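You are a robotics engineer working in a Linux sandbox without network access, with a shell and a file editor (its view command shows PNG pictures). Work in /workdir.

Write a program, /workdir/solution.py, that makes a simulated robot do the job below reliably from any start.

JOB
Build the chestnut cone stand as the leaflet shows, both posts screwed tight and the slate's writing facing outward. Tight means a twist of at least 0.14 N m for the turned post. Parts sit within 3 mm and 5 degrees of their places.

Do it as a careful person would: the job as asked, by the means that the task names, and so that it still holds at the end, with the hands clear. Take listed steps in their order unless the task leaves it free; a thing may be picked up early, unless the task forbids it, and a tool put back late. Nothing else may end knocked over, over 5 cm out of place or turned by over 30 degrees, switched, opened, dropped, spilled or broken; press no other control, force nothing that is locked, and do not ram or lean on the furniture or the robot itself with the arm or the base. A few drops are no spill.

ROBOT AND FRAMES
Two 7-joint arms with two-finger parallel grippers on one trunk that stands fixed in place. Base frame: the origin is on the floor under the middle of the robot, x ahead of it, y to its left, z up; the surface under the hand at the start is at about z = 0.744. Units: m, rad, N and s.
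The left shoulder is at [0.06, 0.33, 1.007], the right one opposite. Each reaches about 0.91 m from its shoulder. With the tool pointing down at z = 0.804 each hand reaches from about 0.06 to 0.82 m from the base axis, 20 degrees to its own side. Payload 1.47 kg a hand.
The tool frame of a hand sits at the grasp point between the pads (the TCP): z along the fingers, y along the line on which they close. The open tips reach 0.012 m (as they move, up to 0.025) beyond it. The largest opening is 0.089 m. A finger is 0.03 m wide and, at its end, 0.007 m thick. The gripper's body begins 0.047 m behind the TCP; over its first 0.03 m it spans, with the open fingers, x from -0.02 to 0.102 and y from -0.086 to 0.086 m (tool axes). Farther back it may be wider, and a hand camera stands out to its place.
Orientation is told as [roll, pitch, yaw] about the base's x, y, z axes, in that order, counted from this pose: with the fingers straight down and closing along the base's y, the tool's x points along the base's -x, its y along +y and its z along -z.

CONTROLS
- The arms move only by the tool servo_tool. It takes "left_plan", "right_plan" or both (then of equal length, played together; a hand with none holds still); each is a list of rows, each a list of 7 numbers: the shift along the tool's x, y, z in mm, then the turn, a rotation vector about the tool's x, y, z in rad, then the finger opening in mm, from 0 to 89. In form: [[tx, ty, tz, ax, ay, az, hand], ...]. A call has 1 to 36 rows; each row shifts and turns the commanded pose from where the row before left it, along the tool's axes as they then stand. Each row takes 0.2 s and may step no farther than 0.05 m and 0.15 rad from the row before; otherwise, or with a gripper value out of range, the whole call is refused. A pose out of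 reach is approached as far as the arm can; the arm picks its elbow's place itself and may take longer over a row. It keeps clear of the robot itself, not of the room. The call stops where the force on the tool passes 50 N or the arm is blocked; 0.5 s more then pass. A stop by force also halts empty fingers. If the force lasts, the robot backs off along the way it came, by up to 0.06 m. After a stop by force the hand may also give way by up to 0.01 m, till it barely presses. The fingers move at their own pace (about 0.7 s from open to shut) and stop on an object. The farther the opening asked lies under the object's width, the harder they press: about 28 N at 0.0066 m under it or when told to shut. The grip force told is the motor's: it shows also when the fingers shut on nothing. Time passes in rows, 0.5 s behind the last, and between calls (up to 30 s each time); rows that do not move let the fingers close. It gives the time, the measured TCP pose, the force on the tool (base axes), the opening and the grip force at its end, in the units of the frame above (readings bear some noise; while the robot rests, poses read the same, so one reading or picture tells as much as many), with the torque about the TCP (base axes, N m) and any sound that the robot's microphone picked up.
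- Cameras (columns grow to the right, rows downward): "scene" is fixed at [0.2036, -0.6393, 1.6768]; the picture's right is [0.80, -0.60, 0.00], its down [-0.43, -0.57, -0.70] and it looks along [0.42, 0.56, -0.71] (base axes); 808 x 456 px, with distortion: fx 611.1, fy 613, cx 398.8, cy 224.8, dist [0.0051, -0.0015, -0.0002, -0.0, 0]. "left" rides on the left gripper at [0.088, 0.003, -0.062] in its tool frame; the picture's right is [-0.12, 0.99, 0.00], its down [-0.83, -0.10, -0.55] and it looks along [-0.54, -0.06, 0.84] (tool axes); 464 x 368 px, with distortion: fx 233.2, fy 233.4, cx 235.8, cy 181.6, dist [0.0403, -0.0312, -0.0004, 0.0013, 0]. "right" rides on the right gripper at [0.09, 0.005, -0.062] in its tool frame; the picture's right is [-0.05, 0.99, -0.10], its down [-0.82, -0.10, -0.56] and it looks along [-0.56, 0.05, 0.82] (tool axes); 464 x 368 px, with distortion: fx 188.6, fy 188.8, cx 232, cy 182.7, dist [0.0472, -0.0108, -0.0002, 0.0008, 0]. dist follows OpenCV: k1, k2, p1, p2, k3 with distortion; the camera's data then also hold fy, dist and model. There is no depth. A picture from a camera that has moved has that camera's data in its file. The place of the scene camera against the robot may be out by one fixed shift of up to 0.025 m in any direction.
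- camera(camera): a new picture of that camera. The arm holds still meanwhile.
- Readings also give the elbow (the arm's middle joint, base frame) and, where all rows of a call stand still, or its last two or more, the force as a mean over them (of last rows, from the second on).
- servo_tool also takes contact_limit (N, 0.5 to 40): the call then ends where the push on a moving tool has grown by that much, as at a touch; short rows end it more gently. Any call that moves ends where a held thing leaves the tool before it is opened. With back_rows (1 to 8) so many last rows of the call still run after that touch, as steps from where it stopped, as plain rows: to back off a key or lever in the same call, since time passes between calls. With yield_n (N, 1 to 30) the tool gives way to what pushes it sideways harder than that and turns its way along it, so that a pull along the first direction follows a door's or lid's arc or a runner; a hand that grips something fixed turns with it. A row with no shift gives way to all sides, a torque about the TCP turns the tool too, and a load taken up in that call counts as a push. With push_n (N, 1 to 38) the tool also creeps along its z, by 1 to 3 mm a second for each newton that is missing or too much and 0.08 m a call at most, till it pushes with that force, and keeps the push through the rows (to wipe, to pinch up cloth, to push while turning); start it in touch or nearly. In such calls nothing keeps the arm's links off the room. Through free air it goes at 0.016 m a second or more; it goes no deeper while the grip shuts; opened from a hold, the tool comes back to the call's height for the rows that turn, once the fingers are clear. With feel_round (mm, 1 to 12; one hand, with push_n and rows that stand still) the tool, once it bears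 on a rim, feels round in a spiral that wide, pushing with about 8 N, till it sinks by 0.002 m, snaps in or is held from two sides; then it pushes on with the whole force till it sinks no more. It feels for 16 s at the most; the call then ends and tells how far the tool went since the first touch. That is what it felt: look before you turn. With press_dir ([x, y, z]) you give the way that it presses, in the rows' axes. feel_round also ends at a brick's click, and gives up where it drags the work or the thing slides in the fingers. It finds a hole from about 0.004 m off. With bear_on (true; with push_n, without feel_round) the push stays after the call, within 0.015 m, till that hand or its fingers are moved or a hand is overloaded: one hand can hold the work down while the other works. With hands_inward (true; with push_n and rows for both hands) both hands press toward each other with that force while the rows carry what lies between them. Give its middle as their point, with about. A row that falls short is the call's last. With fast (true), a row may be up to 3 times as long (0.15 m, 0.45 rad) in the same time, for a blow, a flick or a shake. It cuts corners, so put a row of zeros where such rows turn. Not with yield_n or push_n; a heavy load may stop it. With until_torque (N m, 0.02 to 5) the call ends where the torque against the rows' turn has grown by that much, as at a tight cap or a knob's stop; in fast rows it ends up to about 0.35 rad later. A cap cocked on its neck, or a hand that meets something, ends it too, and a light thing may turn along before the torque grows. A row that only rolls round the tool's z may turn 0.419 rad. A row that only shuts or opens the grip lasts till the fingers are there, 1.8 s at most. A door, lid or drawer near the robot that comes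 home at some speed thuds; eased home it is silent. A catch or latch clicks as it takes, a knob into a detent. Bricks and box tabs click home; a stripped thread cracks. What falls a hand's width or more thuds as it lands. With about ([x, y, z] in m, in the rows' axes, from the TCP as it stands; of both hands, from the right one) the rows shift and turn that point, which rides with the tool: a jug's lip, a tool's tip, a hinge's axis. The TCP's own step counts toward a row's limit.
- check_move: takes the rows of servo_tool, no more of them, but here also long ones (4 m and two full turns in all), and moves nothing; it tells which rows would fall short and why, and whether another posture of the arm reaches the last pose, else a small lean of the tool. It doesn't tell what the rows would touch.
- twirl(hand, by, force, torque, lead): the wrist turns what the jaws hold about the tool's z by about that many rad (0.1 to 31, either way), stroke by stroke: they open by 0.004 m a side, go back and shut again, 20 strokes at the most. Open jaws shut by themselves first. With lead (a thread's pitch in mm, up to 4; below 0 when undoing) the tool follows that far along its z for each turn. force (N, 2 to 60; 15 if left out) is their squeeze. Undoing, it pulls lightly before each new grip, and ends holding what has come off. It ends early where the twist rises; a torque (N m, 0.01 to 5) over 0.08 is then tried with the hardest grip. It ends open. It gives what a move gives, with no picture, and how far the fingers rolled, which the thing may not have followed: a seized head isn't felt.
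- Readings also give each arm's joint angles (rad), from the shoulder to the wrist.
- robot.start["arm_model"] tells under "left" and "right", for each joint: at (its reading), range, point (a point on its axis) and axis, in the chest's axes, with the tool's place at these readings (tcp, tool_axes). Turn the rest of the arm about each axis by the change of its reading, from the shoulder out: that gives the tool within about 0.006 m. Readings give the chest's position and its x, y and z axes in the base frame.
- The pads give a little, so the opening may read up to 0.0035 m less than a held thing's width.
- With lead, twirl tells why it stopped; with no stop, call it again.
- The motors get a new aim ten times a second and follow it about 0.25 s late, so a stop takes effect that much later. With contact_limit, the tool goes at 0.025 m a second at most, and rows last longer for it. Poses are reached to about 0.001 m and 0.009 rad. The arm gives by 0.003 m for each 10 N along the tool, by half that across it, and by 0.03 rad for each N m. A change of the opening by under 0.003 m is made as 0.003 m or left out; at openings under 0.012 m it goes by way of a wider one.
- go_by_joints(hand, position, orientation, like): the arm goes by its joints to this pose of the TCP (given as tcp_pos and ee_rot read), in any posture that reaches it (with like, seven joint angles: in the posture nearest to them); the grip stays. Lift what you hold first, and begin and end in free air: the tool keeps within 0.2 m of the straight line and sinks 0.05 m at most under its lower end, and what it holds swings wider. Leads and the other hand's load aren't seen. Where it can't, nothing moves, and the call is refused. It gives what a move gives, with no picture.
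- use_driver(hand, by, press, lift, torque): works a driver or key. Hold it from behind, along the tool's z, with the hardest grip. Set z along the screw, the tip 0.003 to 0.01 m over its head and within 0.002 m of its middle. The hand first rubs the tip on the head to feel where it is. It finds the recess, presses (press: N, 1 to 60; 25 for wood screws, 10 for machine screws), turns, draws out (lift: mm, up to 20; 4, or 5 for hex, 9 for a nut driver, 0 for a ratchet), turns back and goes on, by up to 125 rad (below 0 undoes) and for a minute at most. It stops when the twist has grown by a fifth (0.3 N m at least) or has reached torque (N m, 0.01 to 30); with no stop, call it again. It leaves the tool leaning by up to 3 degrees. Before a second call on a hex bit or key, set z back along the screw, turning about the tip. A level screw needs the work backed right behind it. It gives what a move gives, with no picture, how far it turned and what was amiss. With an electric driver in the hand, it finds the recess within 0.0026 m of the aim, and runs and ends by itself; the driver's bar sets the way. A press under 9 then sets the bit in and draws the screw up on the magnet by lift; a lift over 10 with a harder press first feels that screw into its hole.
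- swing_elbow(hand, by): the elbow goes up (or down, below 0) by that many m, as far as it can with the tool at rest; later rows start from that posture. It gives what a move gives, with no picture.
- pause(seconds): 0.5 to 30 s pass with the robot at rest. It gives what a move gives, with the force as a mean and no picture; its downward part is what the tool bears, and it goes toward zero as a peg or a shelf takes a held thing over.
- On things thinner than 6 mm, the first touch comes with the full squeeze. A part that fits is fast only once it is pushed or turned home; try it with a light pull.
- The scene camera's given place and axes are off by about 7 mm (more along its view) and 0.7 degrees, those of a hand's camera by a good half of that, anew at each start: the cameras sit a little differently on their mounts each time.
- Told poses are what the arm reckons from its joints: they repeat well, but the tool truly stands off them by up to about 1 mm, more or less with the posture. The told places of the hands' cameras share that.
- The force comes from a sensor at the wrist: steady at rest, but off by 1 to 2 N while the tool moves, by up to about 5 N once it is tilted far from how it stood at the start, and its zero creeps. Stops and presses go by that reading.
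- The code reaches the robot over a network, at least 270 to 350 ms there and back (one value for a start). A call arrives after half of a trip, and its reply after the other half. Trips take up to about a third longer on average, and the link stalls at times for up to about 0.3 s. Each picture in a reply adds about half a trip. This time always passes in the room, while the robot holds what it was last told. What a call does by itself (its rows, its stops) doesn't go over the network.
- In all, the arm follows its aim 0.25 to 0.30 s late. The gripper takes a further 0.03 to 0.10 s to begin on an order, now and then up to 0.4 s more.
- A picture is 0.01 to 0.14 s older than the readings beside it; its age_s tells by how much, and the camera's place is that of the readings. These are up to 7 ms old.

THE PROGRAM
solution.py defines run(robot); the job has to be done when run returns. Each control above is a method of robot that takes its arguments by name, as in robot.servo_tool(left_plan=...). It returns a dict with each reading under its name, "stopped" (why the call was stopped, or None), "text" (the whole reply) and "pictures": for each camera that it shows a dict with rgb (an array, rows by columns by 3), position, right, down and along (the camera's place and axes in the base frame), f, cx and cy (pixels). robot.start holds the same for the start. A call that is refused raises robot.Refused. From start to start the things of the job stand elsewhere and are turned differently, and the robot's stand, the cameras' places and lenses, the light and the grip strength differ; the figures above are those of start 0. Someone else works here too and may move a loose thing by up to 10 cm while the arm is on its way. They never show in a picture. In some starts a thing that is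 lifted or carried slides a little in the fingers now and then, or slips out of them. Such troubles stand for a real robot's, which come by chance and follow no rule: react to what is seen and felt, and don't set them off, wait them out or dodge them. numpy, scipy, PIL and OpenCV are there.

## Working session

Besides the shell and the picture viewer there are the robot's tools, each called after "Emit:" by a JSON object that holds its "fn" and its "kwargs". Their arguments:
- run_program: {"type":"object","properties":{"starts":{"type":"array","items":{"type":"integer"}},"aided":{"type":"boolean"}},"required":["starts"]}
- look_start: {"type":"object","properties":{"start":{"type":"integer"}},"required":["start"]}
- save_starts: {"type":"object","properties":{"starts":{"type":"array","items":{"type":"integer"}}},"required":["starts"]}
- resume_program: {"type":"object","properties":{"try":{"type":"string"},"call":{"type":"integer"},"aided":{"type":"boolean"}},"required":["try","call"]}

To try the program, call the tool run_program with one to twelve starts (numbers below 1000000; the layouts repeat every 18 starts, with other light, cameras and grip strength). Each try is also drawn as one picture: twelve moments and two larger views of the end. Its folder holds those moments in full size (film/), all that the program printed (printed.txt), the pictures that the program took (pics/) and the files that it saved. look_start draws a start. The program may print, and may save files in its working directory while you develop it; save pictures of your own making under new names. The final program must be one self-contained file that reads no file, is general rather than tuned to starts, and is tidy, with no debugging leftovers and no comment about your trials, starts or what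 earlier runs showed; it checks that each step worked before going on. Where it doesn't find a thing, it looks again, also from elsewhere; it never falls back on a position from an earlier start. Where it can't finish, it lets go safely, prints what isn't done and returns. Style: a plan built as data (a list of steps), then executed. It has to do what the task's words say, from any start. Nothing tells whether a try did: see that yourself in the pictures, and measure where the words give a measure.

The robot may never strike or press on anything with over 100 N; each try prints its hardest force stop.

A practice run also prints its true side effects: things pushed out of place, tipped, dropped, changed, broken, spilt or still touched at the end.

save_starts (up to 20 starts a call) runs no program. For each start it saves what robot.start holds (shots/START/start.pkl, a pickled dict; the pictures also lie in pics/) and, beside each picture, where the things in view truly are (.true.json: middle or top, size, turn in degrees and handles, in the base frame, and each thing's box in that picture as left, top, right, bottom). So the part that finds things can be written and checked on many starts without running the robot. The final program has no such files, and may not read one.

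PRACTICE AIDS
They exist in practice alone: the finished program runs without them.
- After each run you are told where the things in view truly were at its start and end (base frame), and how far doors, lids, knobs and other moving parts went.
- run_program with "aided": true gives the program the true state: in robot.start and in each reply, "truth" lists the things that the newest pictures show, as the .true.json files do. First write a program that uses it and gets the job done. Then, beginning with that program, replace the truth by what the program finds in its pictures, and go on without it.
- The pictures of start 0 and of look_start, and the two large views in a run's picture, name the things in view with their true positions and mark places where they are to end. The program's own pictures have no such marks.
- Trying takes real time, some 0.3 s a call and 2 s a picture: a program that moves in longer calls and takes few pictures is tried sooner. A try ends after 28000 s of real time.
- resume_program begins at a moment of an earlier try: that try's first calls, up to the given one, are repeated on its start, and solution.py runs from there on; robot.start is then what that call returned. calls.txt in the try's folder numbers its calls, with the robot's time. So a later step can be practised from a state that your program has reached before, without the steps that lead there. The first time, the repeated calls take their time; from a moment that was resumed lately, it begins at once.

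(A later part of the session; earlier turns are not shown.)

```bash
cd /workdir && cat dev/tracing.py dev/lg.sh dev/mv.py; ls runs/020*; mkdir -p bak/v4 && cp src/*.py bak/v4/
```

```text
# ======================= development tracing =======================
import pickle, time, base64, zlib, traceback
np.set_printoptions(precision=2, suppress=True, linewidth=200)
_log = open('log.txt', 'w')
_S = dict(n=0, truth=[], views=[], scene=None, k=0, clock=0, raw=[])
def L(*a):
    print('%4d %6.1f' % (_S['n'], _S['clock']), *a, file=_log, flush=True)
_KIND = {'marble foot': (Foot, 16), 'holed rail': (Rail, 6), 'paper cone': (Cone, 80), 'turned post': (Post, 51.5), 'price slate': (Slate, 30), 'slate holder': (Holder, 8)}
def _err(thing):
    c = [(t, _KIND[t['name']][1]) for t in _S['truth'] if t['name'] in _KIND and _KIND[t['name']][0] is type(thing)]
    if not c: return ''
    t, h = min(c, key=lambda c: norm(thing.point(0, 0, c[1]) - 1000 * np.array(c[0]['centre'])))
    return 'err %s' % (thing.point(0, 0, h) - 1000 * np.array(t['centre']))
def _desc(t):
    return '%s@%s rpy%s%s' % (t.name, t.centre.round(1), Rotation.from_matrix(t.pose[:3, :3]).as_euler('ZYX', degrees=True)[::-1].round(1), '*' if t.base else '')
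def _draw(view, things, k=2):
    im = cv2.resize(view.rgb[..., ::-1].clip(0, 255).astype(np.uint8), None, fx=k, fy=k, interpolation=cv2.INTER_CUBIC)
    m = cv2.resize((view.screen < 5e3).astype(np.uint8), None, fx=k, fy=k, interpolation=cv2.INTER_NEAREST)
    cv2.drawContours(im, cv2.findContours(m, cv2.RETR_LIST, cv2.CHAIN_APPROX_NONE)[0], -1, (160, 0, 160), 1)
    for t in things:
        m = view.match(t, things, 3)
        if not m: continue
        for p, f, o in zip(view.pixels(t, m.points), m.found, m.offset):
            cv2.circle(im, np.round((p + .5) * k - .5).astype(int).tolist(), 1, (0, 255, 0) if f and abs(o) < 1.6 else (0, 0, 255), -1)
    return im[::-1, ::-1]
def _flush():
    for n, v in _S['views']:
        try: cv2.imwrite('v%03d.jpg' % n, _draw(v, _S['scene'].things), [1, 88])
        except Exception as e: L('draw failed', e)
    _S['views'] = []
_call = Link.call
def _tcall(self, control, **a):
    if control != 'camera': _flush()
    _S['n'] += 1
    try: r = _call(self, control, **a)
    except Setback as e:
        L('   REFUSED', control, str(e)[:200]); raise
    _S['clock'] = r.get('clock', _S['clock'])
    if r.get('truth') and control == 'camera': _S['truth'] = r['truth']
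    h = a.get('hand') or a.get('camera') or ('left' if 'left_plan' in a else 'right')
    if control == 'camera':
        L('   camera', h); _S['raw'] = dict(pic=r['pictures'][h], truth=r.get('truth'), hand=h)
    elif control != 'check_move':
        o = {k: v for k, v in a.items() if k not in ('left_plan', 'right_plan', 'hand', 'position', 'orientation', 'like')}
        L('   %s %s %s%s -> %s w%.1f g%.1f F%s T%s %s' % (control[:5], h[0], len(a.get(h + '_plan', [])) or '', o or '', (1000 * np.array(r[h + '_tcp_pos'])).round(1), 1000 * r[h + '_gripper_width'], r[h + '_finger_force'], np.round(r[h + '_wrist_force'], 1), np.round(r[h + '_torque'], 2), r['stopped'] or ''),
          *[l for l in r['text'].split('\n') if 'sound' in l.lower() or 'heard' in l or 'rolled' in l or 'felt' in l])
    return r
Link.call = _tcall
_look = Arm.look
def _tlook(self):
    v = _look(self); _S['views'].append((_S['n'], v)); v.n = _S['n']
    with open('s%03d.pkz' % v.n, 'wb') as f: f.write(zlib.compress(pickle.dumps(dict(_state(), **_S['raw'])), 1))
    return v
Arm.look = _tlook
_fit = fit
def fit(thing, views, others, *a, **k):
    before = thing.pose; c = thing.centre
    r = _fit(thing, views, others, *a, **k)
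    L('  fit', _desc(thing), [v.n for v in views], 'share %.2f/%d' % r, 'moved', (thing.centre - c).round(1), '%.1f°' % np.degrees(apart(before, thing.pose)[1]), _err(thing))
    return r
def _wrap(name, after=None):
    owner, f = (Scene, getattr(Scene, name[6:], None)) if name.startswith('Scene.') else (None, globals().get(name))
    if f is None: return
    def g(*a, **k):
        L(' >', name); t = time.process_time()
        try: r = f(*a, **k)
        except Setback as e:
            L(' ! SETBACK in', name, e); raise
        L(' <', name, 'cpu %.1f' % (time.process_time() - t), after(r, *a) if after else '')
        return r
    if owner: setattr(owner, name[6:], g)
    else: globals()[name] = g
def _all(r, sc, *a):
    return 'scale %.3f table %.1f\n' % (sc.foot.scale, sc.room.table) + '\n'.join('          ' + _desc(t) + ' ' + _err(t) for t in sc.things)
for _n in ('Scene.relearn',): _wrap(_n, _all)
_wrap('check_hold', lambda r, sc, arm, *a: 'hold %s %s' % (twist_of(arm.hold).round(2), _err(arm.held)) if arm.held else '')
_wrap('writing_on', lambda r, *a: r)
for _n in ('take', 'bring', 'put_down', 'let_go', 'screw_down', 'check_seated', 'fetch_nearer', 'slide_rail', 'free_hands', 'hand_over', 'right_slate', 'lower'): _wrap(_n)
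_touch = Arm.touch
def _ttouch(self, pose, *a, **k):
    r = _touch(self, pose, *a, **k); L('  short of', (self.pose - pose)[:3, 3].round(1)); return r
Arm.touch = _ttouch
_seated = is_seated
def is_seated(scene, thing, *a):
    r = _seated(scene, thing, *a); L(' SEATED', thing.name, r, _err(thing)); return r
def _state():
    sc = _S['scene']; idx = lambda t: None if t is None or t not in sc.things else sc.things.index(t)
    things = [(type(t).__name__, {**t.__dict__, 'base': idx(t.base)}) for t in sc.things]
    arms = [dict(camera=a.camera.__dict__, opening=a.opening, aim=a.aim, held=idx(a.held), hold=a.hold) for a in sc.arms]
    return dict(things=things, arms=arms, room=sc.room.__dict__, n=_S['n'], step=_S['k'], reading={k: v for k, v in sc.arms[0].link.reading.items() if k not in ('pictures', 'arm_model', 'text', 'truth')})
def _restore(sc, st):
    sc.things = [globals()[k](1) for k, _ in st['things']]
    for t, (_, d) in zip(sc.things, st['things']):
        t.__dict__.update(d); t.base = None if d['base'] is None else sc.things[d['base']]
        if t.base: t.seat = next((s for s in t.seats if np.allclose(s, t.seat, atol=6)), t.seat)
    sc.foot = sc.things[0]; sc.room.__dict__.update(st['room'])
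    for a, d in zip(sc.arms, st['arms']):
        a.camera.__dict__.update(d['camera']); a.opening, a.aim, a.hold = d['opening'], d['aim'], d['hold']; a.held = None if d['held'] is None else sc.things[d['held']]
_RESUME = None
_init = Scene.__init__
def _tinit(self, robot):
    _S['scene'] = self
    if _RESUME:
        pic = dict(right=[1, 0, 0], down=[0, 1, 0], along=[0, 0, 1], position=[0, 0, 0]); robot.start['pictures'] = dict(left=pic, right=pic)
        for k, v in _RESUME['reading'].items(): robot.start.setdefault(k, v)
    _init(self, robot)
    if _RESUME: _restore(self, _RESUME); _S['n'] = _RESUME['n']
Scene.__init__ = _tinit
_carry = carry_out
_STOP = 99
def carry_out(scene, step, look_first):
    k = _S['k'] = next(i for i, s in enumerate(PLAN) if s is step)
    if _STOP < k < len(PLAN) - 1: raise RuntimeError('stop')
    pickle.dump(_state(), open('state%03d.pkl' % _S['n'], 'wb'))
    L('STEP', k, step.name)
    r = _carry(scene, step, look_first or bool(_RESUME and _RESUME.pop('look', 0)))
    if k == 0: L(_all(0, scene))
    return r
_run = run
def run(robot):
    try: _run(robot)
    except Exception: L(traceback.format_exc()); print(traceback.format_exc()[-600:])
    _flush(); L('END cpu %.0f' % time.process_time())
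#!/bin/bash
# lg.sh run from to [all]: compact log between call numbers
awk -v a=$2 -v b=$3 -v all=$4 '/^ *[0-9]+ +[0-9.]+ /{n=$1} n>=a && n<=b && (all!="" || !($3=="fit" && /\[[0-9]+, [0-9]+, [0-9]+, /))' /workdir/runs/$1/log.txt | grep -v "go_by.*\] *$\|  < \(take\|bring\|let_go\|put_down\|free_hands\|screw_down\|check_seated\|lower\)\| camera \|> check_hold\|> put_down\|> lower\|> bring\|> take" | sed -e 's/ \+/ /g' -e "s/{'contact_limit': \([0-9.]*\)}/c\1/" -e 's/\[ /[/g' -e 's/stopped in row \([0-9]*\) ([a-z]* hand): /@\1 /' -e 's/the force on the tool changed by as much as was asked.*/TOUCH/' -e 's/; the commanded pose.*//' -e 's/ T\[[^]]*\]//' -e 's/servo //' -e 's/^ \([0-9]*\) [0-9]*\.[0-9] / \1 /' -e 's/cpu [0-9.]* //' | grep -v "fit foot.*moved \[-\?0\.[0-9]* -\?0\." | cut -c1-170
"""mv.py run n1 n2 ... : montage of overlay pictures"""
import sys,cv2,numpy as np
ims=[]; run=None
for a in sys.argv[1:]:
    if '_' in a: run=a; continue
    ims.append(cv2.resize(cv2.imread(f'/workdir/runs/{run}/v{int(a):03d}.jpg'),None,fx=.7,fy=.7,interpolation=cv2.INTER_AREA))
cols=2 if len(ims)<=4 else 3
while len(ims)%cols: ims.append(0*ims[0])
cv2.imwrite('/tmp/m.jpg',np.vstack([np.hstack(ims[i:i+cols]) for i in range(0,len(ims),cols)]))
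runs/020_start0:
calls.txt
film
film.png
log.txt
pics
printed.txt
s005.pkz
s008.pkz
s012.pkz
s015.pkz
s017.pkz
s019.pkz
s021.pkz
s023.pkz
s025.pkz
s030.pkz
s033.pkz
s035.pkz
s037.pkz
s040.pkz
s046.pkz
s055.pkz
s056.pkz
s067.pkz
s077.pkz
s078.pkz
s089.pkz
s095.pkz
s104.pkz
s105.pkz
s116.pkz
s125.pkz
s126.pkz
s135.pkz
s141.pkz
s151.pkz
s154.pkz
s157.pkz
s169.pkz
s170.pkz
s175.pkz
s176.pkz
s186.pkz
s200.pkz
s201.pkz
s208.pkz
s209.pkz
s216.pkz
s230.pkz
s231.pkz
s238.pkz
s239.pkz
s248.pkz
s262.pkz
s263.pkz
s270.pkz
s271.pkz
s280.pkz
s284.pkz
s297.pkz
s298.pkz
s304.pkz
s305.pkz
s310.pkz
s317.pkz
s319.pkz
solution.py
state000.pkl
state040.pkl
state089.pkl
state135.pkl
state176.pkl
state209.pkl
state239.pkl
state271.pkl
state310.pkl
state319.pkl
v005.jpg
v008.jpg
v012.jpg
v015.jpg
v017.jpg
v019.jpg
v021.jpg
v023.jpg
v025.jpg
v030.jpg
v033.jpg
v035.jpg
v037.jpg
v040.jpg
v046.jpg
v055.jpg
v056.jpg
v067.jpg
v077.jpg
v078.jpg
v089.jpg
v095.jpg
v104.jpg
v105.jpg
v116.jpg
v125.jpg
v126.jpg
v135.jpg
v141.jpg
v151.jpg
v154.jpg
v157.jpg
v169.jpg
v170.jpg
v175.jpg
v176.jpg
v186.jpg
v200.jpg
v201.jpg
v208.jpg
v209.jpg
v216.jpg
v230.jpg
v231.jpg
v238.jpg
v239.jpg
v248.jpg
v262.jpg
v263.jpg
v270.jpg
v271.jpg
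v280.jpg
v284.jpg
v297.jpg
v298.jpg
v304.jpg
v305.jpg
v310.jpg
v317.jpg
v319.jpg

runs/020_start1:
calls.txt
film
film.png
log.txt
pics
printed.txt
s006.pkz
s009.pkz
s012.pkz
s015.pkz
s017.pkz
s019.pkz
s021.pkz
s023.pkz
s025.pkz
s030.pkz
s033.pkz
s035.pkz
s038.pkz
s041.pkz
s044.pkz
s051.pkz
s061.pkz
s069.pkz
s070.pkz
s079.pkz
s084.pkz
s095.pkz
s096.pkz
s108.pkz
s119.pkz
s120.pkz
s131.pkz
s136.pkz
s148.pkz
s149.pkz
s154.pkz
s155.pkz
s165.pkz
s179.pkz
s180.pkz
s186.pkz
s187.pkz
s195.pkz
s211.pkz
s212.pkz
s218.pkz
s219.pkz
s227.pkz
s241.pkz
s242.pkz
s251.pkz
s252.pkz
s263.pkz
s266.pkz
s269.pkz
s272.pkz
s277.pkz
s290.pkz
s291.pkz
s297.pkz
s298.pkz
s305.pkz
s307.pkz
s310.pkz
s313.pkz
s324.pkz
s325.pkz
s331.pkz
s332.pkz
s337.pkz
s343.pkz
s345.pkz
solution.py
state000.pkl
state041.pkl
state079.pkl
state131.pkl
state155.pkl
state187.pkl
state219.pkl
state242.pkl
state307.pkl
state337.pkl
state345.pkl
v006.jpg
v009.jpg
v012.jpg
v015.jpg
v017.jpg
v019.jpg
v021.jpg
v023.jpg
v025.jpg
v030.jpg
v033.jpg
v035.jpg
v038.jpg
v041.jpg
v044.jpg
v051.jpg
v061.jpg
v069.jpg
v070.jpg
v079.jpg
v084.jpg
v095.jpg
v096.jpg
v108.jpg
v119.jpg
v120.jpg
v131.jpg
v136.jpg
v148.jpg
v149.jpg
v154.jpg
v155.jpg
v165.jpg
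v179.jpg
v180.jpg
v186.jpg
v187.jpg
v195.jpg
v211.jpg
v212.jpg
v218.jpg
v219.jpg
v227.jpg
v241.jpg
v242.jpg
v251.jpg
v252.jpg
v263.jpg
v266.jpg
v269.jpg
v272.jpg
v277.jpg
v290.jpg
v291.jpg
v297.jpg
v298.jpg
v305.jpg
v307.jpg
v310.jpg
v313.jpg
v324.jpg
v325.jpg
v331.jpg
v332.jpg
v337.jpg
v343.jpg
v345.jpg

runs/020_start10:
calls.txt
film
film.png
log.txt
pics
printed.txt
s006.pkz
s009.pkz
s013.pkz
s016.pkz
s020.pkz
s022.pkz
s024.pkz
s027.pkz
s029.pkz
s031.pkz
s034.pkz
s037.pkz
s040.pkz
s042.pkz
s044.pkz
s049.pkz
s051.pkz
s053.pkz
s056.pkz
s059.pkz
s065.pkz
s070.pkz
s072.pkz
s076.pkz
s088.pkz
s089.pkz
s103.pkz
s112.pkz
s113.pkz
s122.pkz
s129.pkz
s137.pkz
s147.pkz
s156.pkz
s157.pkz
s166.pkz
s171.pkz
s180.pkz
s184.pkz
s187.pkz
s196.pkz
s197.pkz
s202.pkz
s203.pkz
s210.pkz
s225.pkz
s226.pkz
s233.pkz
s234.pkz
s241.pkz
s255.pkz
s256.pkz
s263.pkz
s264.pkz
s271.pkz
s284.pkz
s285.pkz
s292.pkz
s293.pkz
s299.pkz
s303.pkz
s313.pkz
s314.pkz
s320.pkz
s321.pkz
s328.pkz
s332.pkz
s335.pkz
solution.py
state000.pkl
state059.pkl
state072.pkl
state122.pkl
state166.pkl
state203.pkl
state234.pkl
state264.pkl
state293.pkl
state328.pkl
state335.pkl
v006.jpg
v009.jpg
v013.jpg
v016.jpg
v020.jpg
v022.jpg
v024.jpg
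v027.jpg
v029.jpg
v031.jpg
v034.jpg
v037.jpg
v040.jpg
v042.jpg
v044.jpg
v049.jpg
v051.jpg
v053.jpg
v056.jpg
v059.jpg
v065.jpg
v070.jpg
v072.jpg
v076.jpg
v088.jpg
v089.jpg
v103.jpg
v112.jpg
v113.jpg
v122.jpg
v129.jpg
v137.jpg
v147.jpg
v156.jpg
v157.jpg
v166.jpg
v171.jpg
v180.jpg
v184.jpg
v187.jpg
v196.jpg
v197.jpg
v202.jpg
v203.jpg
v210.jpg
v225.jpg
v226.jpg
v233.jpg
v234.jpg
v241.jpg
v255.jpg
v256.jpg
v263.jpg
v264.jpg
v271.jpg
v284.jpg
v285.jpg
v292.jpg
v293.jpg
v299.jpg
v303.jpg
v313.jpg
v314.jpg
v320.jpg
v321.jpg
v328.jpg
v332.jpg
v335.jpg

runs/020_start11:
calls.txt
film
film.png
log.txt
pics
printed.txt
s007.pkz
s010.pkz
s013.pkz
s016.pkz
s018.pkz
s020.pkz
s022.pkz
s024.pkz
s026.pkz
s031.pkz
s033.pkz
s035.pkz
s037.pkz
s039.pkz
s045.pkz
s050.pkz
s052.pkz
s056.pkz
s061.pkz
s063.pkz
s066.pkz
s076.pkz
s077.pkz
s088.pkz
s096.pkz
s097.pkz
s103.pkz
s104.pkz
s114.pkz
s117.pkz
s121.pkz
s124.pkz
s127.pkz
s135.pkz
s136.pkz
s145.pkz
s153.pkz
s160.pkz
s170.pkz
s181.pkz
s182.pkz
s193.pkz
s199.pkz
s208.pkz
s211.pkz
s214.pkz
s223.pkz
s229.pkz
s233.pkz
s236.pkz
s240.pkz
s243.pkz
s246.pkz
s249.pkz
s252.pkz
s255.pkz
s258.pkz
s261.pkz
s264.pkz
s267.pkz
solution.py
state000.pkl
state039.pkl
state052.pkl
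state063.pkl
state097.pkl
state145.pkl
state193.pkl
state229.pkl
state243.pkl
state255.pkl
v007.jpg
v010.jpg
v013.jpg
v016.jpg
v018.jpg
v020.jpg
v022.jpg
v024.jpg
v026.jpg
v031.jpg
v033.jpg
v035.jpg
v037.jpg
v039.jpg
v045.jpg
v050.jpg
v052.jpg
v056.jpg
v061.jpg
v063.jpg
v066.jpg
v076.jpg
v077.jpg
v088.jpg
v096.jpg
v097.jpg
v103.jpg
v104.jpg
v114.jpg
v117.jpg
v121.jpg
v124.jpg
v127.jpg
v135.jpg
v136.jpg
v145.jpg
v153.jpg
v160.jpg
v170.jpg
v181.jpg
v182.jpg
v193.jpg
v199.jpg
v208.jpg
v211.jpg
v214.jpg
v223.jpg
v229.jpg
v233.jpg
v236.jpg
v240.jpg
v243.jpg
v246.jpg
v249.jpg
v252.jpg
v255.jpg
v258.jpg
v261.jpg
v264.jpg
v267.jpg

runs/020_start12:
calls.txt
film
film.png
log.txt
pics
printed.txt
s007.pkz
s010.pkz
s014.pkz
s017.pkz
s019.pkz
s022.pkz
s024.pkz
s026.pkz
s028.pkz
s033.pkz
s036.pkz
s038.pkz
s040.pkz
s042.pkz
s047.pkz
s050.pkz
s053.pkz
s057.pkz
s060.pkz
s063.pkz
s072.pkz
s073.pkz
s087.pkz
s095.pkz
s096.pkz
s104.pkz
s109.pkz
s117.pkz
s120.pkz
s124.pkz
s127.pkz
s130.pkz
s141.pkz
s142.pkz
s155.pkz
s163.pkz
s164.pkz
s173.pkz
s178.pkz
s188.pkz
s193.pkz
s198.pkz
s206.pkz
s207.pkz
s212.pkz
s213.pkz
s220.pkz
s235.pkz
s236.pkz
s243.pkz
s244.pkz
s250.pkz
s264.pkz
s265.pkz
s272.pkz
s273.pkz
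s279.pkz
s296.pkz
s297.pkz
s301.pkz
s302.pkz
s307.pkz
s308.pkz
s313.pkz
s316.pkz
s328.pkz
s329.pkz
s335.pkz
s336.pkz
s344.pkz
s349.pkz
s353.pkz
solution.py
state000.pkl
state042.pkl
state047.pkl
state104.pkl
state113.pkl
state173.pkl
state213.pkl
state244.pkl
state273.pkl
state308.pkl
state344.pkl
state353.pkl
v007.jpg
v010.jpg
v014.jpg
v017.jpg
v019.jpg
v022.jpg
v024.jpg
v026.jpg
v028.jpg
v033.jpg
v036.jpg
v038.jpg
v040.jpg
v042.jpg
v047.jpg
v050.jpg
v053.jpg
v057.jpg
v060.jpg
v063.jpg
v072.jpg
v073.jpg
v087.jpg
v095.jpg
v096.jpg
v104.jpg
v109.jpg
v117.jpg
v120.jpg
v124.jpg
v127.jpg
v130.jpg
v141.jpg
v142.jpg
v155.jpg
v163.jpg
v164.jpg
v173.jpg
v178.jpg
v188.jpg
v193.jpg
v198.jpg
v206.jpg
v207.jpg
v212.jpg
v213.jpg
v220.jpg
v235.jpg
v236.jpg
v243.jpg
v244.jpg
v250.jpg
v264.jpg
v265.jpg
v272.jpg
v273.jpg
v279.jpg
v296.jpg
v297.jpg
v301.jpg
v302.jpg
v307.jpg
v308.jpg
v313.jpg
v316.jpg
v328.jpg
v329.jpg
v335.jpg
v336.jpg
v344.jpg
v349.jpg
v353.jpg

runs/020_start13:
calls.txt
film
film.png
log.txt
pics
printed.txt
s005.pkz
s008.pkz
s011.pkz
s014.pkz
s016.pkz
s018.pkz
s020.pkz
s022.pkz
s025.pkz
s030.pkz
s033.pkz
s036.pkz
s038.pkz
s040.pkz
s044.pkz
s049.pkz
s051.pkz
s057.pkz
s068.pkz
s069.pkz
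s080.pkz
s088.pkz
s089.pkz
s098.pkz
s103.pkz
s112.pkz
s113.pkz
s128.pkz
s137.pkz
s138.pkz
s147.pkz
s152.pkz
s161.pkz
s164.pkz
s172.pkz
s181.pkz
s182.pkz
s187.pkz
s188.pkz
s196.pkz
s210.pkz
s211.pkz
s217.pkz
s218.pkz
s225.pkz
s239.pkz
s240.pkz
s254.pkz
s257.pkz
s261.pkz
s264.pkz
s269.pkz
s283.pkz
s284.pkz
s290.pkz
s291.pkz
s300.pkz
s315.pkz
s316.pkz
s323.pkz
s324.pkz
s333.pkz
s337.pkz
s340.pkz
s343.pkz
s347.pkz
s350.pkz
s353.pkz
s365.pkz
s368.pkz
s373.pkz
s376.pkz
s379.pkz
s391.pkz
s392.pkz
s398.pkz
s399.pkz
s405.pkz
s409.pkz
s416.pkz
s417.pkz
s423.pkz
s424.pkz
s430.pkz
s436.pkz
s438.pkz
s442.pkz
s446.pkz
solution.py
state000.pkl
state040.pkl
state051.pkl
state098.pkl
state147.pkl
state188.pkl
state218.pkl
state233.pkl
state291.pkl
state337.pkl
state361.pkl
state399.pkl
state438.pkl
state446.pkl
v005.jpg
v008.jpg
v011.jpg
v014.jpg
v016.jpg
v018.jpg
v020.jpg
v022.jpg
v025.jpg
v030.jpg
v033.jpg
v036.jpg
v038.jpg
v040.jpg
v044.jpg
v049.jpg
v051.jpg
v057.jpg
v068.jpg
v069.jpg
v080.jpg
v088.jpg
v089.jpg
v098.jpg
v103.jpg
v112.jpg
v113.jpg
v128.jpg
v137.jpg
v138.jpg
v147.jpg
v152.jpg
v161.jpg
v164.jpg
v172.jpg
v181.jpg
v182.jpg
v187.jpg
v188.jpg
v196.jpg
v210.jpg
v211.jpg
v217.jpg
v218.jpg
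v225.jpg
v239.jpg
v240.jpg
v254.jpg
v257.jpg
v261.jpg
v264.jpg
v269.jpg
v283.jpg
v284.jpg
v290.jpg
v291.jpg
v300.jpg
v315.jpg
v316.jpg
v323.jpg
v324.jpg
v333.jpg
v337.jpg
v340.jpg
v343.jpg
v347.jpg
v350.jpg
v353.jpg
v365.jpg
v368.jpg
v373.jpg
v376.jpg
v379.jpg
v391.jpg
v392.jpg
v398.jpg
v399.jpg
v405.jpg
v409.jpg
v416.jpg
v417.jpg
v423.jpg
v424.jpg
v430.jpg
v436.jpg
v438.jpg
v442.jpg
v446.jpg

runs/020_start3:
calls.txt
film
film.png
log.txt
pics
printed.txt
s008.pkz
s011.pkz
s015.pkz
s018.pkz
s020.pkz
s023.pkz
s025.pkz
s027.pkz
s029.pkz
s034.pkz
s036.pkz
s038.pkz
s040.pkz
s042.pkz
s047.pkz
s055.pkz
s058.pkz
s062.pkz
s065.pkz
s068.pkz
s077.pkz
s078.pkz
s087.pkz
s099.pkz
s100.pkz
s113.pkz
s121.pkz
s122.pkz
s131.pkz
s136.pkz
s145.pkz
s146.pkz
s160.pkz
s169.pkz
s170.pkz
s179.pkz
s185.pkz
s195.pkz
s198.pkz
s201.pkz
s210.pkz
s211.pkz
s216.pkz
s217.pkz
s222.pkz
s234.pkz
s235.pkz
s241.pkz
s242.pkz
s248.pkz
s265.pkz
s266.pkz
s279.pkz
s282.pkz
s285.pkz
s288.pkz
s292.pkz
s306.pkz
s307.pkz
s313.pkz
s314.pkz
s323.pkz
s338.pkz
s339.pkz
s345.pkz
s346.pkz
s355.pkz
s358.pkz
s367.pkz
s368.pkz
s374.pkz
s375.pkz
s380.pkz
s384.pkz
s388.pkz
solution.py
state000.pkl
state042.pkl
state052.pkl
state131.pkl
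state179.pkl
state217.pkl
state242.pkl
state257.pkl
state314.pkl
state346.pkl
state380.pkl
state388.pkl
v008.jpg
v011.jpg
v015.jpg
v018.jpg
v020.jpg
v023.jpg
v025.jpg
v027.jpg
v029.jpg
v034.jpg
v036.jpg
v038.jpg
v040.jpg
v042.jpg
v047.jpg
v055.jpg
v058.jpg
v062.jpg
v065.jpg
v068.jpg
v077.jpg
v078.jpg
v087.jpg
v099.jpg
v100.jpg
v113.jpg
v121.jpg
v122.jpg
v131.jpg
v136.jpg
v145.jpg
v146.jpg
v160.jpg
v169.jpg
v170.jpg
v179.jpg
v185.jpg
v195.jpg
v198.jpg
v201.jpg
v210.jpg
v211.jpg
v216.jpg
v217.jpg
v222.jpg
v234.jpg
v235.jpg
v241.jpg
v242.jpg
v248.jpg
v265.jpg
v266.jpg
v279.jpg
v282.jpg
v285.jpg
v288.jpg
v292.jpg
v306.jpg
v307.jpg
v313.jpg
v314.jpg
v323.jpg
v338.jpg
v339.jpg
v345.jpg
v346.jpg
v355.jpg
v358.jpg
v367.jpg
v368.jpg
v374.jpg
v375.jpg
v380.jpg
v384.jpg
v388.jpg

runs/020_start5:
calls.txt
film
film.png
log.txt
pics
printed.txt
s007.pkz
s010.pkz
s013.pkz
s016.pkz
s019.pkz
s021.pkz
s023.pkz
s025.pkz
s027.pkz
s032.pkz
s035.pkz
s038.pkz
s040.pkz
s042.pkz
s045.pkz
s050.pkz
s052.pkz
s057.pkz
s068.pkz
s069.pkz
s083.pkz
s093.pkz
s094.pkz
s104.pkz
s109.pkz
s119.pkz
s120.pkz
s132.pkz
s134.pkz
s143.pkz
s146.pkz
s150.pkz
s153.pkz
s157.pkz
s167.pkz
s168.pkz
s179.pkz
s189.pkz
s190.pkz
s201.pkz
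s207.pkz
s216.pkz
s219.pkz
s222.pkz
s231.pkz
s232.pkz
s237.pkz
s238.pkz
s245.pkz
s258.pkz
s259.pkz
s266.pkz
s267.pkz
s274.pkz
s288.pkz
s289.pkz
s295.pkz
s296.pkz
s306.pkz
s322.pkz
s323.pkz
s329.pkz
s330.pkz
s338.pkz
s341.pkz
s357.pkz
s358.pkz
s361.pkz
s362.pkz
s368.pkz
s369.pkz
s379.pkz
s386.pkz
s388.pkz
solution.py
state000.pkl
state042.pkl
state052.pkl
state104.pkl
state138.pkl
state201.pkl
state238.pkl
state267.pkl
state296.pkl
state330.pkl
state379.pkl
state388.pkl
v007.jpg
v010.jpg
v013.jpg
v016.jpg
v019.jpg
v021.jpg
v023.jpg
v025.jpg
v027.jpg
v032.jpg
v035.jpg
v038.jpg
v040.jpg
v042.jpg
v045.jpg
v050.jpg
v052.jpg
v057.jpg
v068.jpg
v069.jpg
v083.jpg
v093.jpg
v094.jpg
v104.jpg
v109.jpg
v119.jpg
v120.jpg
v132.jpg
v134.jpg
v143.jpg
v146.jpg
v150.jpg
v153.jpg
v157.jpg
v167.jpg
v168.jpg
v179.jpg
v189.jpg
v190.jpg
v201.jpg
v207.jpg
v216.jpg
v219.jpg
v222.jpg
v231.jpg
v232.jpg
v237.jpg
v238.jpg
v245.jpg
v258.jpg
v259.jpg
v266.jpg
v267.jpg
v274.jpg
v288.jpg
v289.jpg
v295.jpg
v296.jpg
v306.jpg
v322.jpg
v323.jpg
v329.jpg
v330.jpg
v338.jpg
v341.jpg
v357.jpg
v358.jpg
v361.jpg
v362.jpg
v368.jpg
v369.jpg
v379.jpg
v386.jpg
v388.jpg

runs/020_start6:
calls.txt
film
film.png
log.txt
pics
printed.txt
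s007.pkz
s010.pkz
s014.pkz
s017.pkz
s019.pkz
s022.pkz
s024.pkz
s026.pkz
s028.pkz
s033.pkz
s035.pkz
s037.pkz
s039.pkz
s041.pkz
s046.pkz
s053.pkz
s062.pkz
s070.pkz
s071.pkz
s080.pkz
s085.pkz
s097.pkz
s098.pkz
s111.pkz
s122.pkz
s123.pkz
s134.pkz
s140.pkz
s148.pkz
s149.pkz
s154.pkz
s155.pkz
s162.pkz
s178.pkz
s179.pkz
s185.pkz
s186.pkz
s193.pkz
s208.pkz
s209.pkz
s215.pkz
s216.pkz
s225.pkz
s240.pkz
s241.pkz
s247.pkz
s248.pkz
s256.pkz
s261.pkz
s272.pkz
s273.pkz
s276.pkz
s277.pkz
s283.pkz
s284.pkz
s291.pkz
s296.pkz
s301.pkz
solution.py
state000.pkl
state041.pkl
state080.pkl
state134.pkl
state155.pkl
state186.pkl
state216.pkl
state248.pkl
state291.pkl
state301.pkl
v007.jpg
v010.jpg
v014.jpg
v017.jpg
v019.jpg
v022.jpg
v024.jpg
v026.jpg
v028.jpg
v033.jpg
v035.jpg
v037.jpg
v039.jpg
v041.jpg
v046.jpg
v053.jpg
v062.jpg
v070.jpg
v071.jpg
v080.jpg
v085.jpg
v097.jpg
v098.jpg
v111.jpg
v122.jpg
v123.jpg
v134.jpg
v140.jpg
v148.jpg
v149.jpg
v154.jpg
v155.jpg
v162.jpg
v178.jpg
v179.jpg
v185.jpg
v186.jpg
v193.jpg
v208.jpg
v209.jpg
v215.jpg
v216.jpg
v225.jpg
v240.jpg
v241.jpg
v247.jpg
v248.jpg
v256.jpg
v261.jpg
v272.jpg
v273.jpg
v276.jpg
v277.jpg
v283.jpg
v284.jpg
v291.jpg
v296.jpg
v301.jpg

runs/020_start7:
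calls.txt
film
film.png
log.txt
pics
printed.txt
s005.pkz
s008.pkz
s011.pkz
s014.pkz
s016.pkz
s018.pkz
s020.pkz
s022.pkz
s024.pkz
s029.pkz
s031.pkz
s033.pkz
s035.pkz
s037.pkz
s042.pkz
s053.pkz
s054.pkz
s064.pkz
s067.pkz
s071.pkz
s074.pkz
s080.pkz
s088.pkz
s097.pkz
s102.pkz
s105.pkz
s108.pkz
s111.pkz
s116.pkz
s126.pkz
s127.pkz
s139.pkz
s148.pkz
s149.pkz
s159.pkz
s164.pkz
s173.pkz
s174.pkz
s189.pkz
s198.pkz
s199.pkz
s208.pkz
s214.pkz
s223.pkz
s228.pkz
s234.pkz
s243.pkz
s244.pkz
s249.pkz
s250.pkz
s257.pkz
s270.pkz
s271.pkz
s277.pkz
s278.pkz
s285.pkz
s303.pkz
s304.pkz
s311.pkz
s312.pkz
s318.pkz
s332.pkz
s333.pkz
s346.pkz
s349.pkz
s352.pkz
s355.pkz
s361.pkz
s373.pkz
s374.pkz
s380.pkz
s381.pkz
s389.pkz
s395.pkz
s408.pkz
s409.pkz
s415.pkz
s416.pkz
s421.pkz
s426.pkz
s428.pkz
s433.pkz
s435.pkz
s440.pkz
s442.pkz
solution.py
state000.pkl
state037.pkl
state056.pkl
state097.pkl
state159.pkl
state208.pkl
state250.pkl
state278.pkl
state312.pkl
state333.pkl
state341.pkl
state381.pkl
state421.pkl
state442.pkl
v005.jpg
v008.jpg
v011.jpg
v014.jpg
v016.jpg
v018.jpg
v020.jpg
v022.jpg
v024.jpg
v029.jpg
v031.jpg
v033.jpg
v035.jpg
v037.jpg
v042.jpg
v053.jpg
v054.jpg
v064.jpg
v067.jpg
v071.jpg
v074.jpg
v080.jpg
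v088.jpg
v097.jpg
v102.jpg
v105.jpg
v108.jpg
v111.jpg
v116.jpg
v126.jpg
v127.jpg
v139.jpg
v148.jpg
v149.jpg
v159.jpg
v164.jpg
v173.jpg
v174.jpg
v189.jpg
v198.jpg
v199.jpg
v208.jpg
v214.jpg
v223.jpg
v228.jpg
v234.jpg
v243.jpg
v244.jpg
v249.jpg
v250.jpg
v257.jpg
v270.jpg
v271.jpg
v277.jpg
v278.jpg
v285.jpg
v303.jpg
v304.jpg
v311.jpg
v312.jpg
v318.jpg
v332.jpg
v333.jpg
v346.jpg
v349.jpg
v352.jpg
v355.jpg
v361.jpg
v373.jpg
v374.jpg
v380.jpg
v381.jpg
v389.jpg
v395.jpg
v408.jpg
v409.jpg
v415.jpg
v416.jpg
v421.jpg
v426.jpg
v428.jpg
v433.jpg
v435.jpg
v440.jpg
v442.jpg

runs/020_start8:
calls.txt
film
film.png
log.txt
pics
printed.txt
s007.pkz
s010.pkz
s013.pkz
s016.pkz
s018.pkz
s021.pkz
s024.pkz
s027.pkz
s030.pkz
s035.pkz
s038.pkz
s040.pkz
s042.pkz
s044.pkz
s050.pkz
s059.pkz
s062.pkz
s066.pkz
s069.pkz
s072.pkz
s082.pkz
s083.pkz
s095.pkz
s103.pkz
s104.pkz
s113.pkz
s121.pkz
s133.pkz
s134.pkz
s147.pkz
s158.pkz
s159.pkz
s170.pkz
s175.pkz
s184.pkz
s185.pkz
s190.pkz
s191.pkz
s198.pkz
s211.pkz
s212.pkz
s218.pkz
s219.pkz
s228.pkz
s241.pkz
s242.pkz
s248.pkz
s249.pkz
s256.pkz
s269.pkz
s270.pkz
s276.pkz
s277.pkz
s283.pkz
s286.pkz
s296.pkz
s297.pkz
s303.pkz
s304.pkz
s313.pkz
s319.pkz
s321.pkz
solution.py
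state000.pkl
state044.pkl
state053.pkl
state113.pkl
state170.pkl
state191.pkl
state219.pkl
state249.pkl
state277.pkl
state313.pkl
state321.pkl
v007.jpg
v010.jpg
v013.jpg
v016.jpg
v018.jpg
v021.jpg
v024.jpg
v027.jpg
v030.jpg
v035.jpg
v038.jpg
v040.jpg
v042.jpg
v044.jpg
v050.jpg
v059.jpg
v062.jpg
v066.jpg
v069.jpg
v072.jpg
v082.jpg
v083.jpg
v095.jpg
v103.jpg
v104.jpg
v113.jpg
v121.jpg
v133.jpg
v134.jpg
v147.jpg
v158.jpg
v159.jpg
v170.jpg
v175.jpg
v184.jpg
v185.jpg
v190.jpg
v191.jpg
v198.jpg
v211.jpg
v212.jpg
v218.jpg
v219.jpg
v228.jpg
v241.jpg
v242.jpg
v248.jpg
v249.jpg
v256.jpg
v269.jpg
v270.jpg
v276.jpg
v277.jpg
v283.jpg
v286.jpg
v296.jpg
v297.jpg
v303.jpg
v304.jpg
v313.jpg
v319.jpg
v321.jpg

runs/020_start9:
calls.txt
film
film.png
log.txt
pics
printed.txt
s006.pkz
s009.pkz
s012.pkz
s015.pkz
s017.pkz
s019.pkz
s021.pkz
s023.pkz
s025.pkz
s030.pkz
s033.pkz
s035.pkz
s037.pkz
s039.pkz
s045.pkz
s055.pkz
s056.pkz
s071.pkz
s080.pkz
s081.pkz
s090.pkz
s097.pkz
s108.pkz
s109.pkz
s120.pkz
s129.pkz
s130.pkz
s140.pkz
s145.pkz
s154.pkz
s157.pkz
s160.pkz
s170.pkz
s171.pkz
s176.pkz
s177.pkz
s185.pkz
s198.pkz
s201.pkz
s205.pkz
s208.pkz
s213.pkz
s226.pkz
s227.pkz
s233.pkz
s234.pkz
s240.pkz
s252.pkz
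s253.pkz
s259.pkz
s260.pkz
s267.pkz
s280.pkz
s283.pkz
s287.pkz
s290.pkz
s293.pkz
s297.pkz
s300.pkz
s304.pkz
s307.pkz
s310.pkz
s314.pkz
s317.pkz
s321.pkz
s324.pkz
s327.pkz
solution.py
state000.pkl
state039.pkl
state090.pkl
state140.pkl
state177.pkl
state193.pkl
state234.pkl
state260.pkl
state275.pkl
state293.pkl
state310.pkl
v006.jpg
v009.jpg
v012.jpg
v015.jpg
v017.jpg
v019.jpg
v021.jpg
v023.jpg
v025.jpg
v030.jpg
v033.jpg
v035.jpg
v037.jpg
v039.jpg
v045.jpg
v055.jpg
v056.jpg
v071.jpg
v080.jpg
v081.jpg
v090.jpg
v097.jpg
v108.jpg
v109.jpg
v120.jpg
v129.jpg
v130.jpg
v140.jpg
v145.jpg
v154.jpg
v157.jpg
v160.jpg
v170.jpg
v171.jpg
v176.jpg
v177.jpg
v185.jpg
v198.jpg
v201.jpg
v205.jpg
v208.jpg
v213.jpg
v226.jpg
v227.jpg
v233.jpg
v234.jpg
v240.jpg
v252.jpg
v253.jpg
v259.jpg
v260.jpg
v267.jpg
v280.jpg
v283.jpg
v287.jpg
v290.jpg
v293.jpg
v297.jpg
v300.jpg
v304.jpg
v307.jpg
v310.jpg
v314.jpg
v317.jpg
v321.jpg
v324.jpg
v327.jpg
```

```bash
cd /workdir && bash dev/lg.sh 020_start13 399 446; python3 dev/mv.py 020_start13 423 424 430 436 438 442
```

```text
 399 fit cone@[561.3 36. 853.7] rpy[0.7 -0.6 36.9] [398, 399] share 0.71/76 moved [-0.4 -0.4 -0.5] 0.9° err [-0.68 -0.71 0.09]
 399 SEATED cone True err [-0.3 -0.65 0.55]
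 399 STEP 8 stand the slate in the slot, its writing outward
 399 > writing_on
 404 r 1 -> [770.2 -309.8 918.9] w88.9 g0.1 F[-0.4 1. -0.6] 
 405 fit slate holder@[830.9 -300.2 752.7] rpy[0. 0. 100.8] [405] share 0.92/37 moved [-0.7 -0.4 0. ] 0.1° err [-0.14 -1.17 0.66]
 405 < writing_on 0
 406 r 1 -> [770.3 -309.8 918.9] w50.2 g0.0 F[-0.5 1.2 -0.7] 
 409 fit slate holder@[830.9 -299.1 752.7] rpy[0. 0. 100.7] [409] share 0.95/37 moved [0. 1.1 0. ] 0.1° err [-0.13 -0.1 0.66]
 410 r 2 -> [815. -340.4 858.7] w50.2 g0.1 F[-0.7 0.9 -0.7] 
 411 r 14c5 -> [826.2 -337.9 805.4] w50.2 g0.0 F[-1. 0.9 -0.7] 
 411 short of [-0.4 -0.1 0.9]
 412 r 1 -> [825.9 -338.2 805.3] w6.5 g27.5 F[-0.5 1. -0.2] 
 413 r 8 -> [814. -340.4 863.6] w6.5 g27.3 F[-0.7 1. -2. ] 
 414 r 29 -> [639.4 -5.8 855.9] w6.5 g27.9 F[-0.5 1. -1.8] 
 417 fit slate@[662. 25.2 821.6] rpy[17.8 0.2 37.1] [416, 417] share 0.81/40 moved [-0.5 -0.6 -0.1] 0.3° err [0.05 0.23 -2.4 ]
 417 < check_hold hold [36.55 0.2 63.89 3.14 0. 0.01] err [0.05 0.23 -2.4 ]
 417 fit foot@[629.7 71.3 767.6] rpy[0. 0. 37.] [416, 417] share 0.64/112 moved [0. 1.4 0. ] 0.0° err [-0.32 -0.65 1.11]
 418 r 2 -> [639.5 -3.5 854.3] w6.5 g28.1 F[-0.5 1.2 -1.8] 
 419 r 9c3.0 -> [634.1 4.1 824.6] w6.5 g27.4 F[0.6 1.5 -2.4] @9 TOUCH
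 419 short of [0.8 -1.2 3.7]
 419 > right_slate
 420 r 1 -> [633.8 4.7 824.9] w12.9 g0.4 F[-0.8 1.3 -0.6] 
 421 r 14 -> [625.9 14.7 838.7] w12.9 g0.0 F[-0.4 1.2 -0.6] 
 422 r 12 -> [634.2 3.5 891.8] w12.9 g0.1 F[-0.4 1.4 -0.9] 
 422 < right_slate 
 422 > check_seated
 424 fit slate@[651. 39.9 790. ] rpy[-0.5 1.8 36.5] [423, 424] share 0.91/32 moved [-1.1 -1.6 2.9] 1.9° err [-0.04 -1.12 -0.97]
 424 SEATED slate False err [-0.04 -1.12 -0.97]
 435 r 1 -> [641.8 -59.6 906.9] w88.5 g0.1 F[-0.5 0.9 -1. ] 
 436 fit slate@[651.1 40.6 789.7] rpy[-0.5 3.8 36.6] [430, 436] share 0.81/46 moved [-1.4 -0.7 2.6] 3.8° err [0.06 -0.39 -1.28]
 436 SEATED slate True err [1.48 0.31 -3.88]
 436 > writing_on
 438 < writing_on 1
 438 STEP 9 look the stand over
 446 STEP 10 take the hands clear
```

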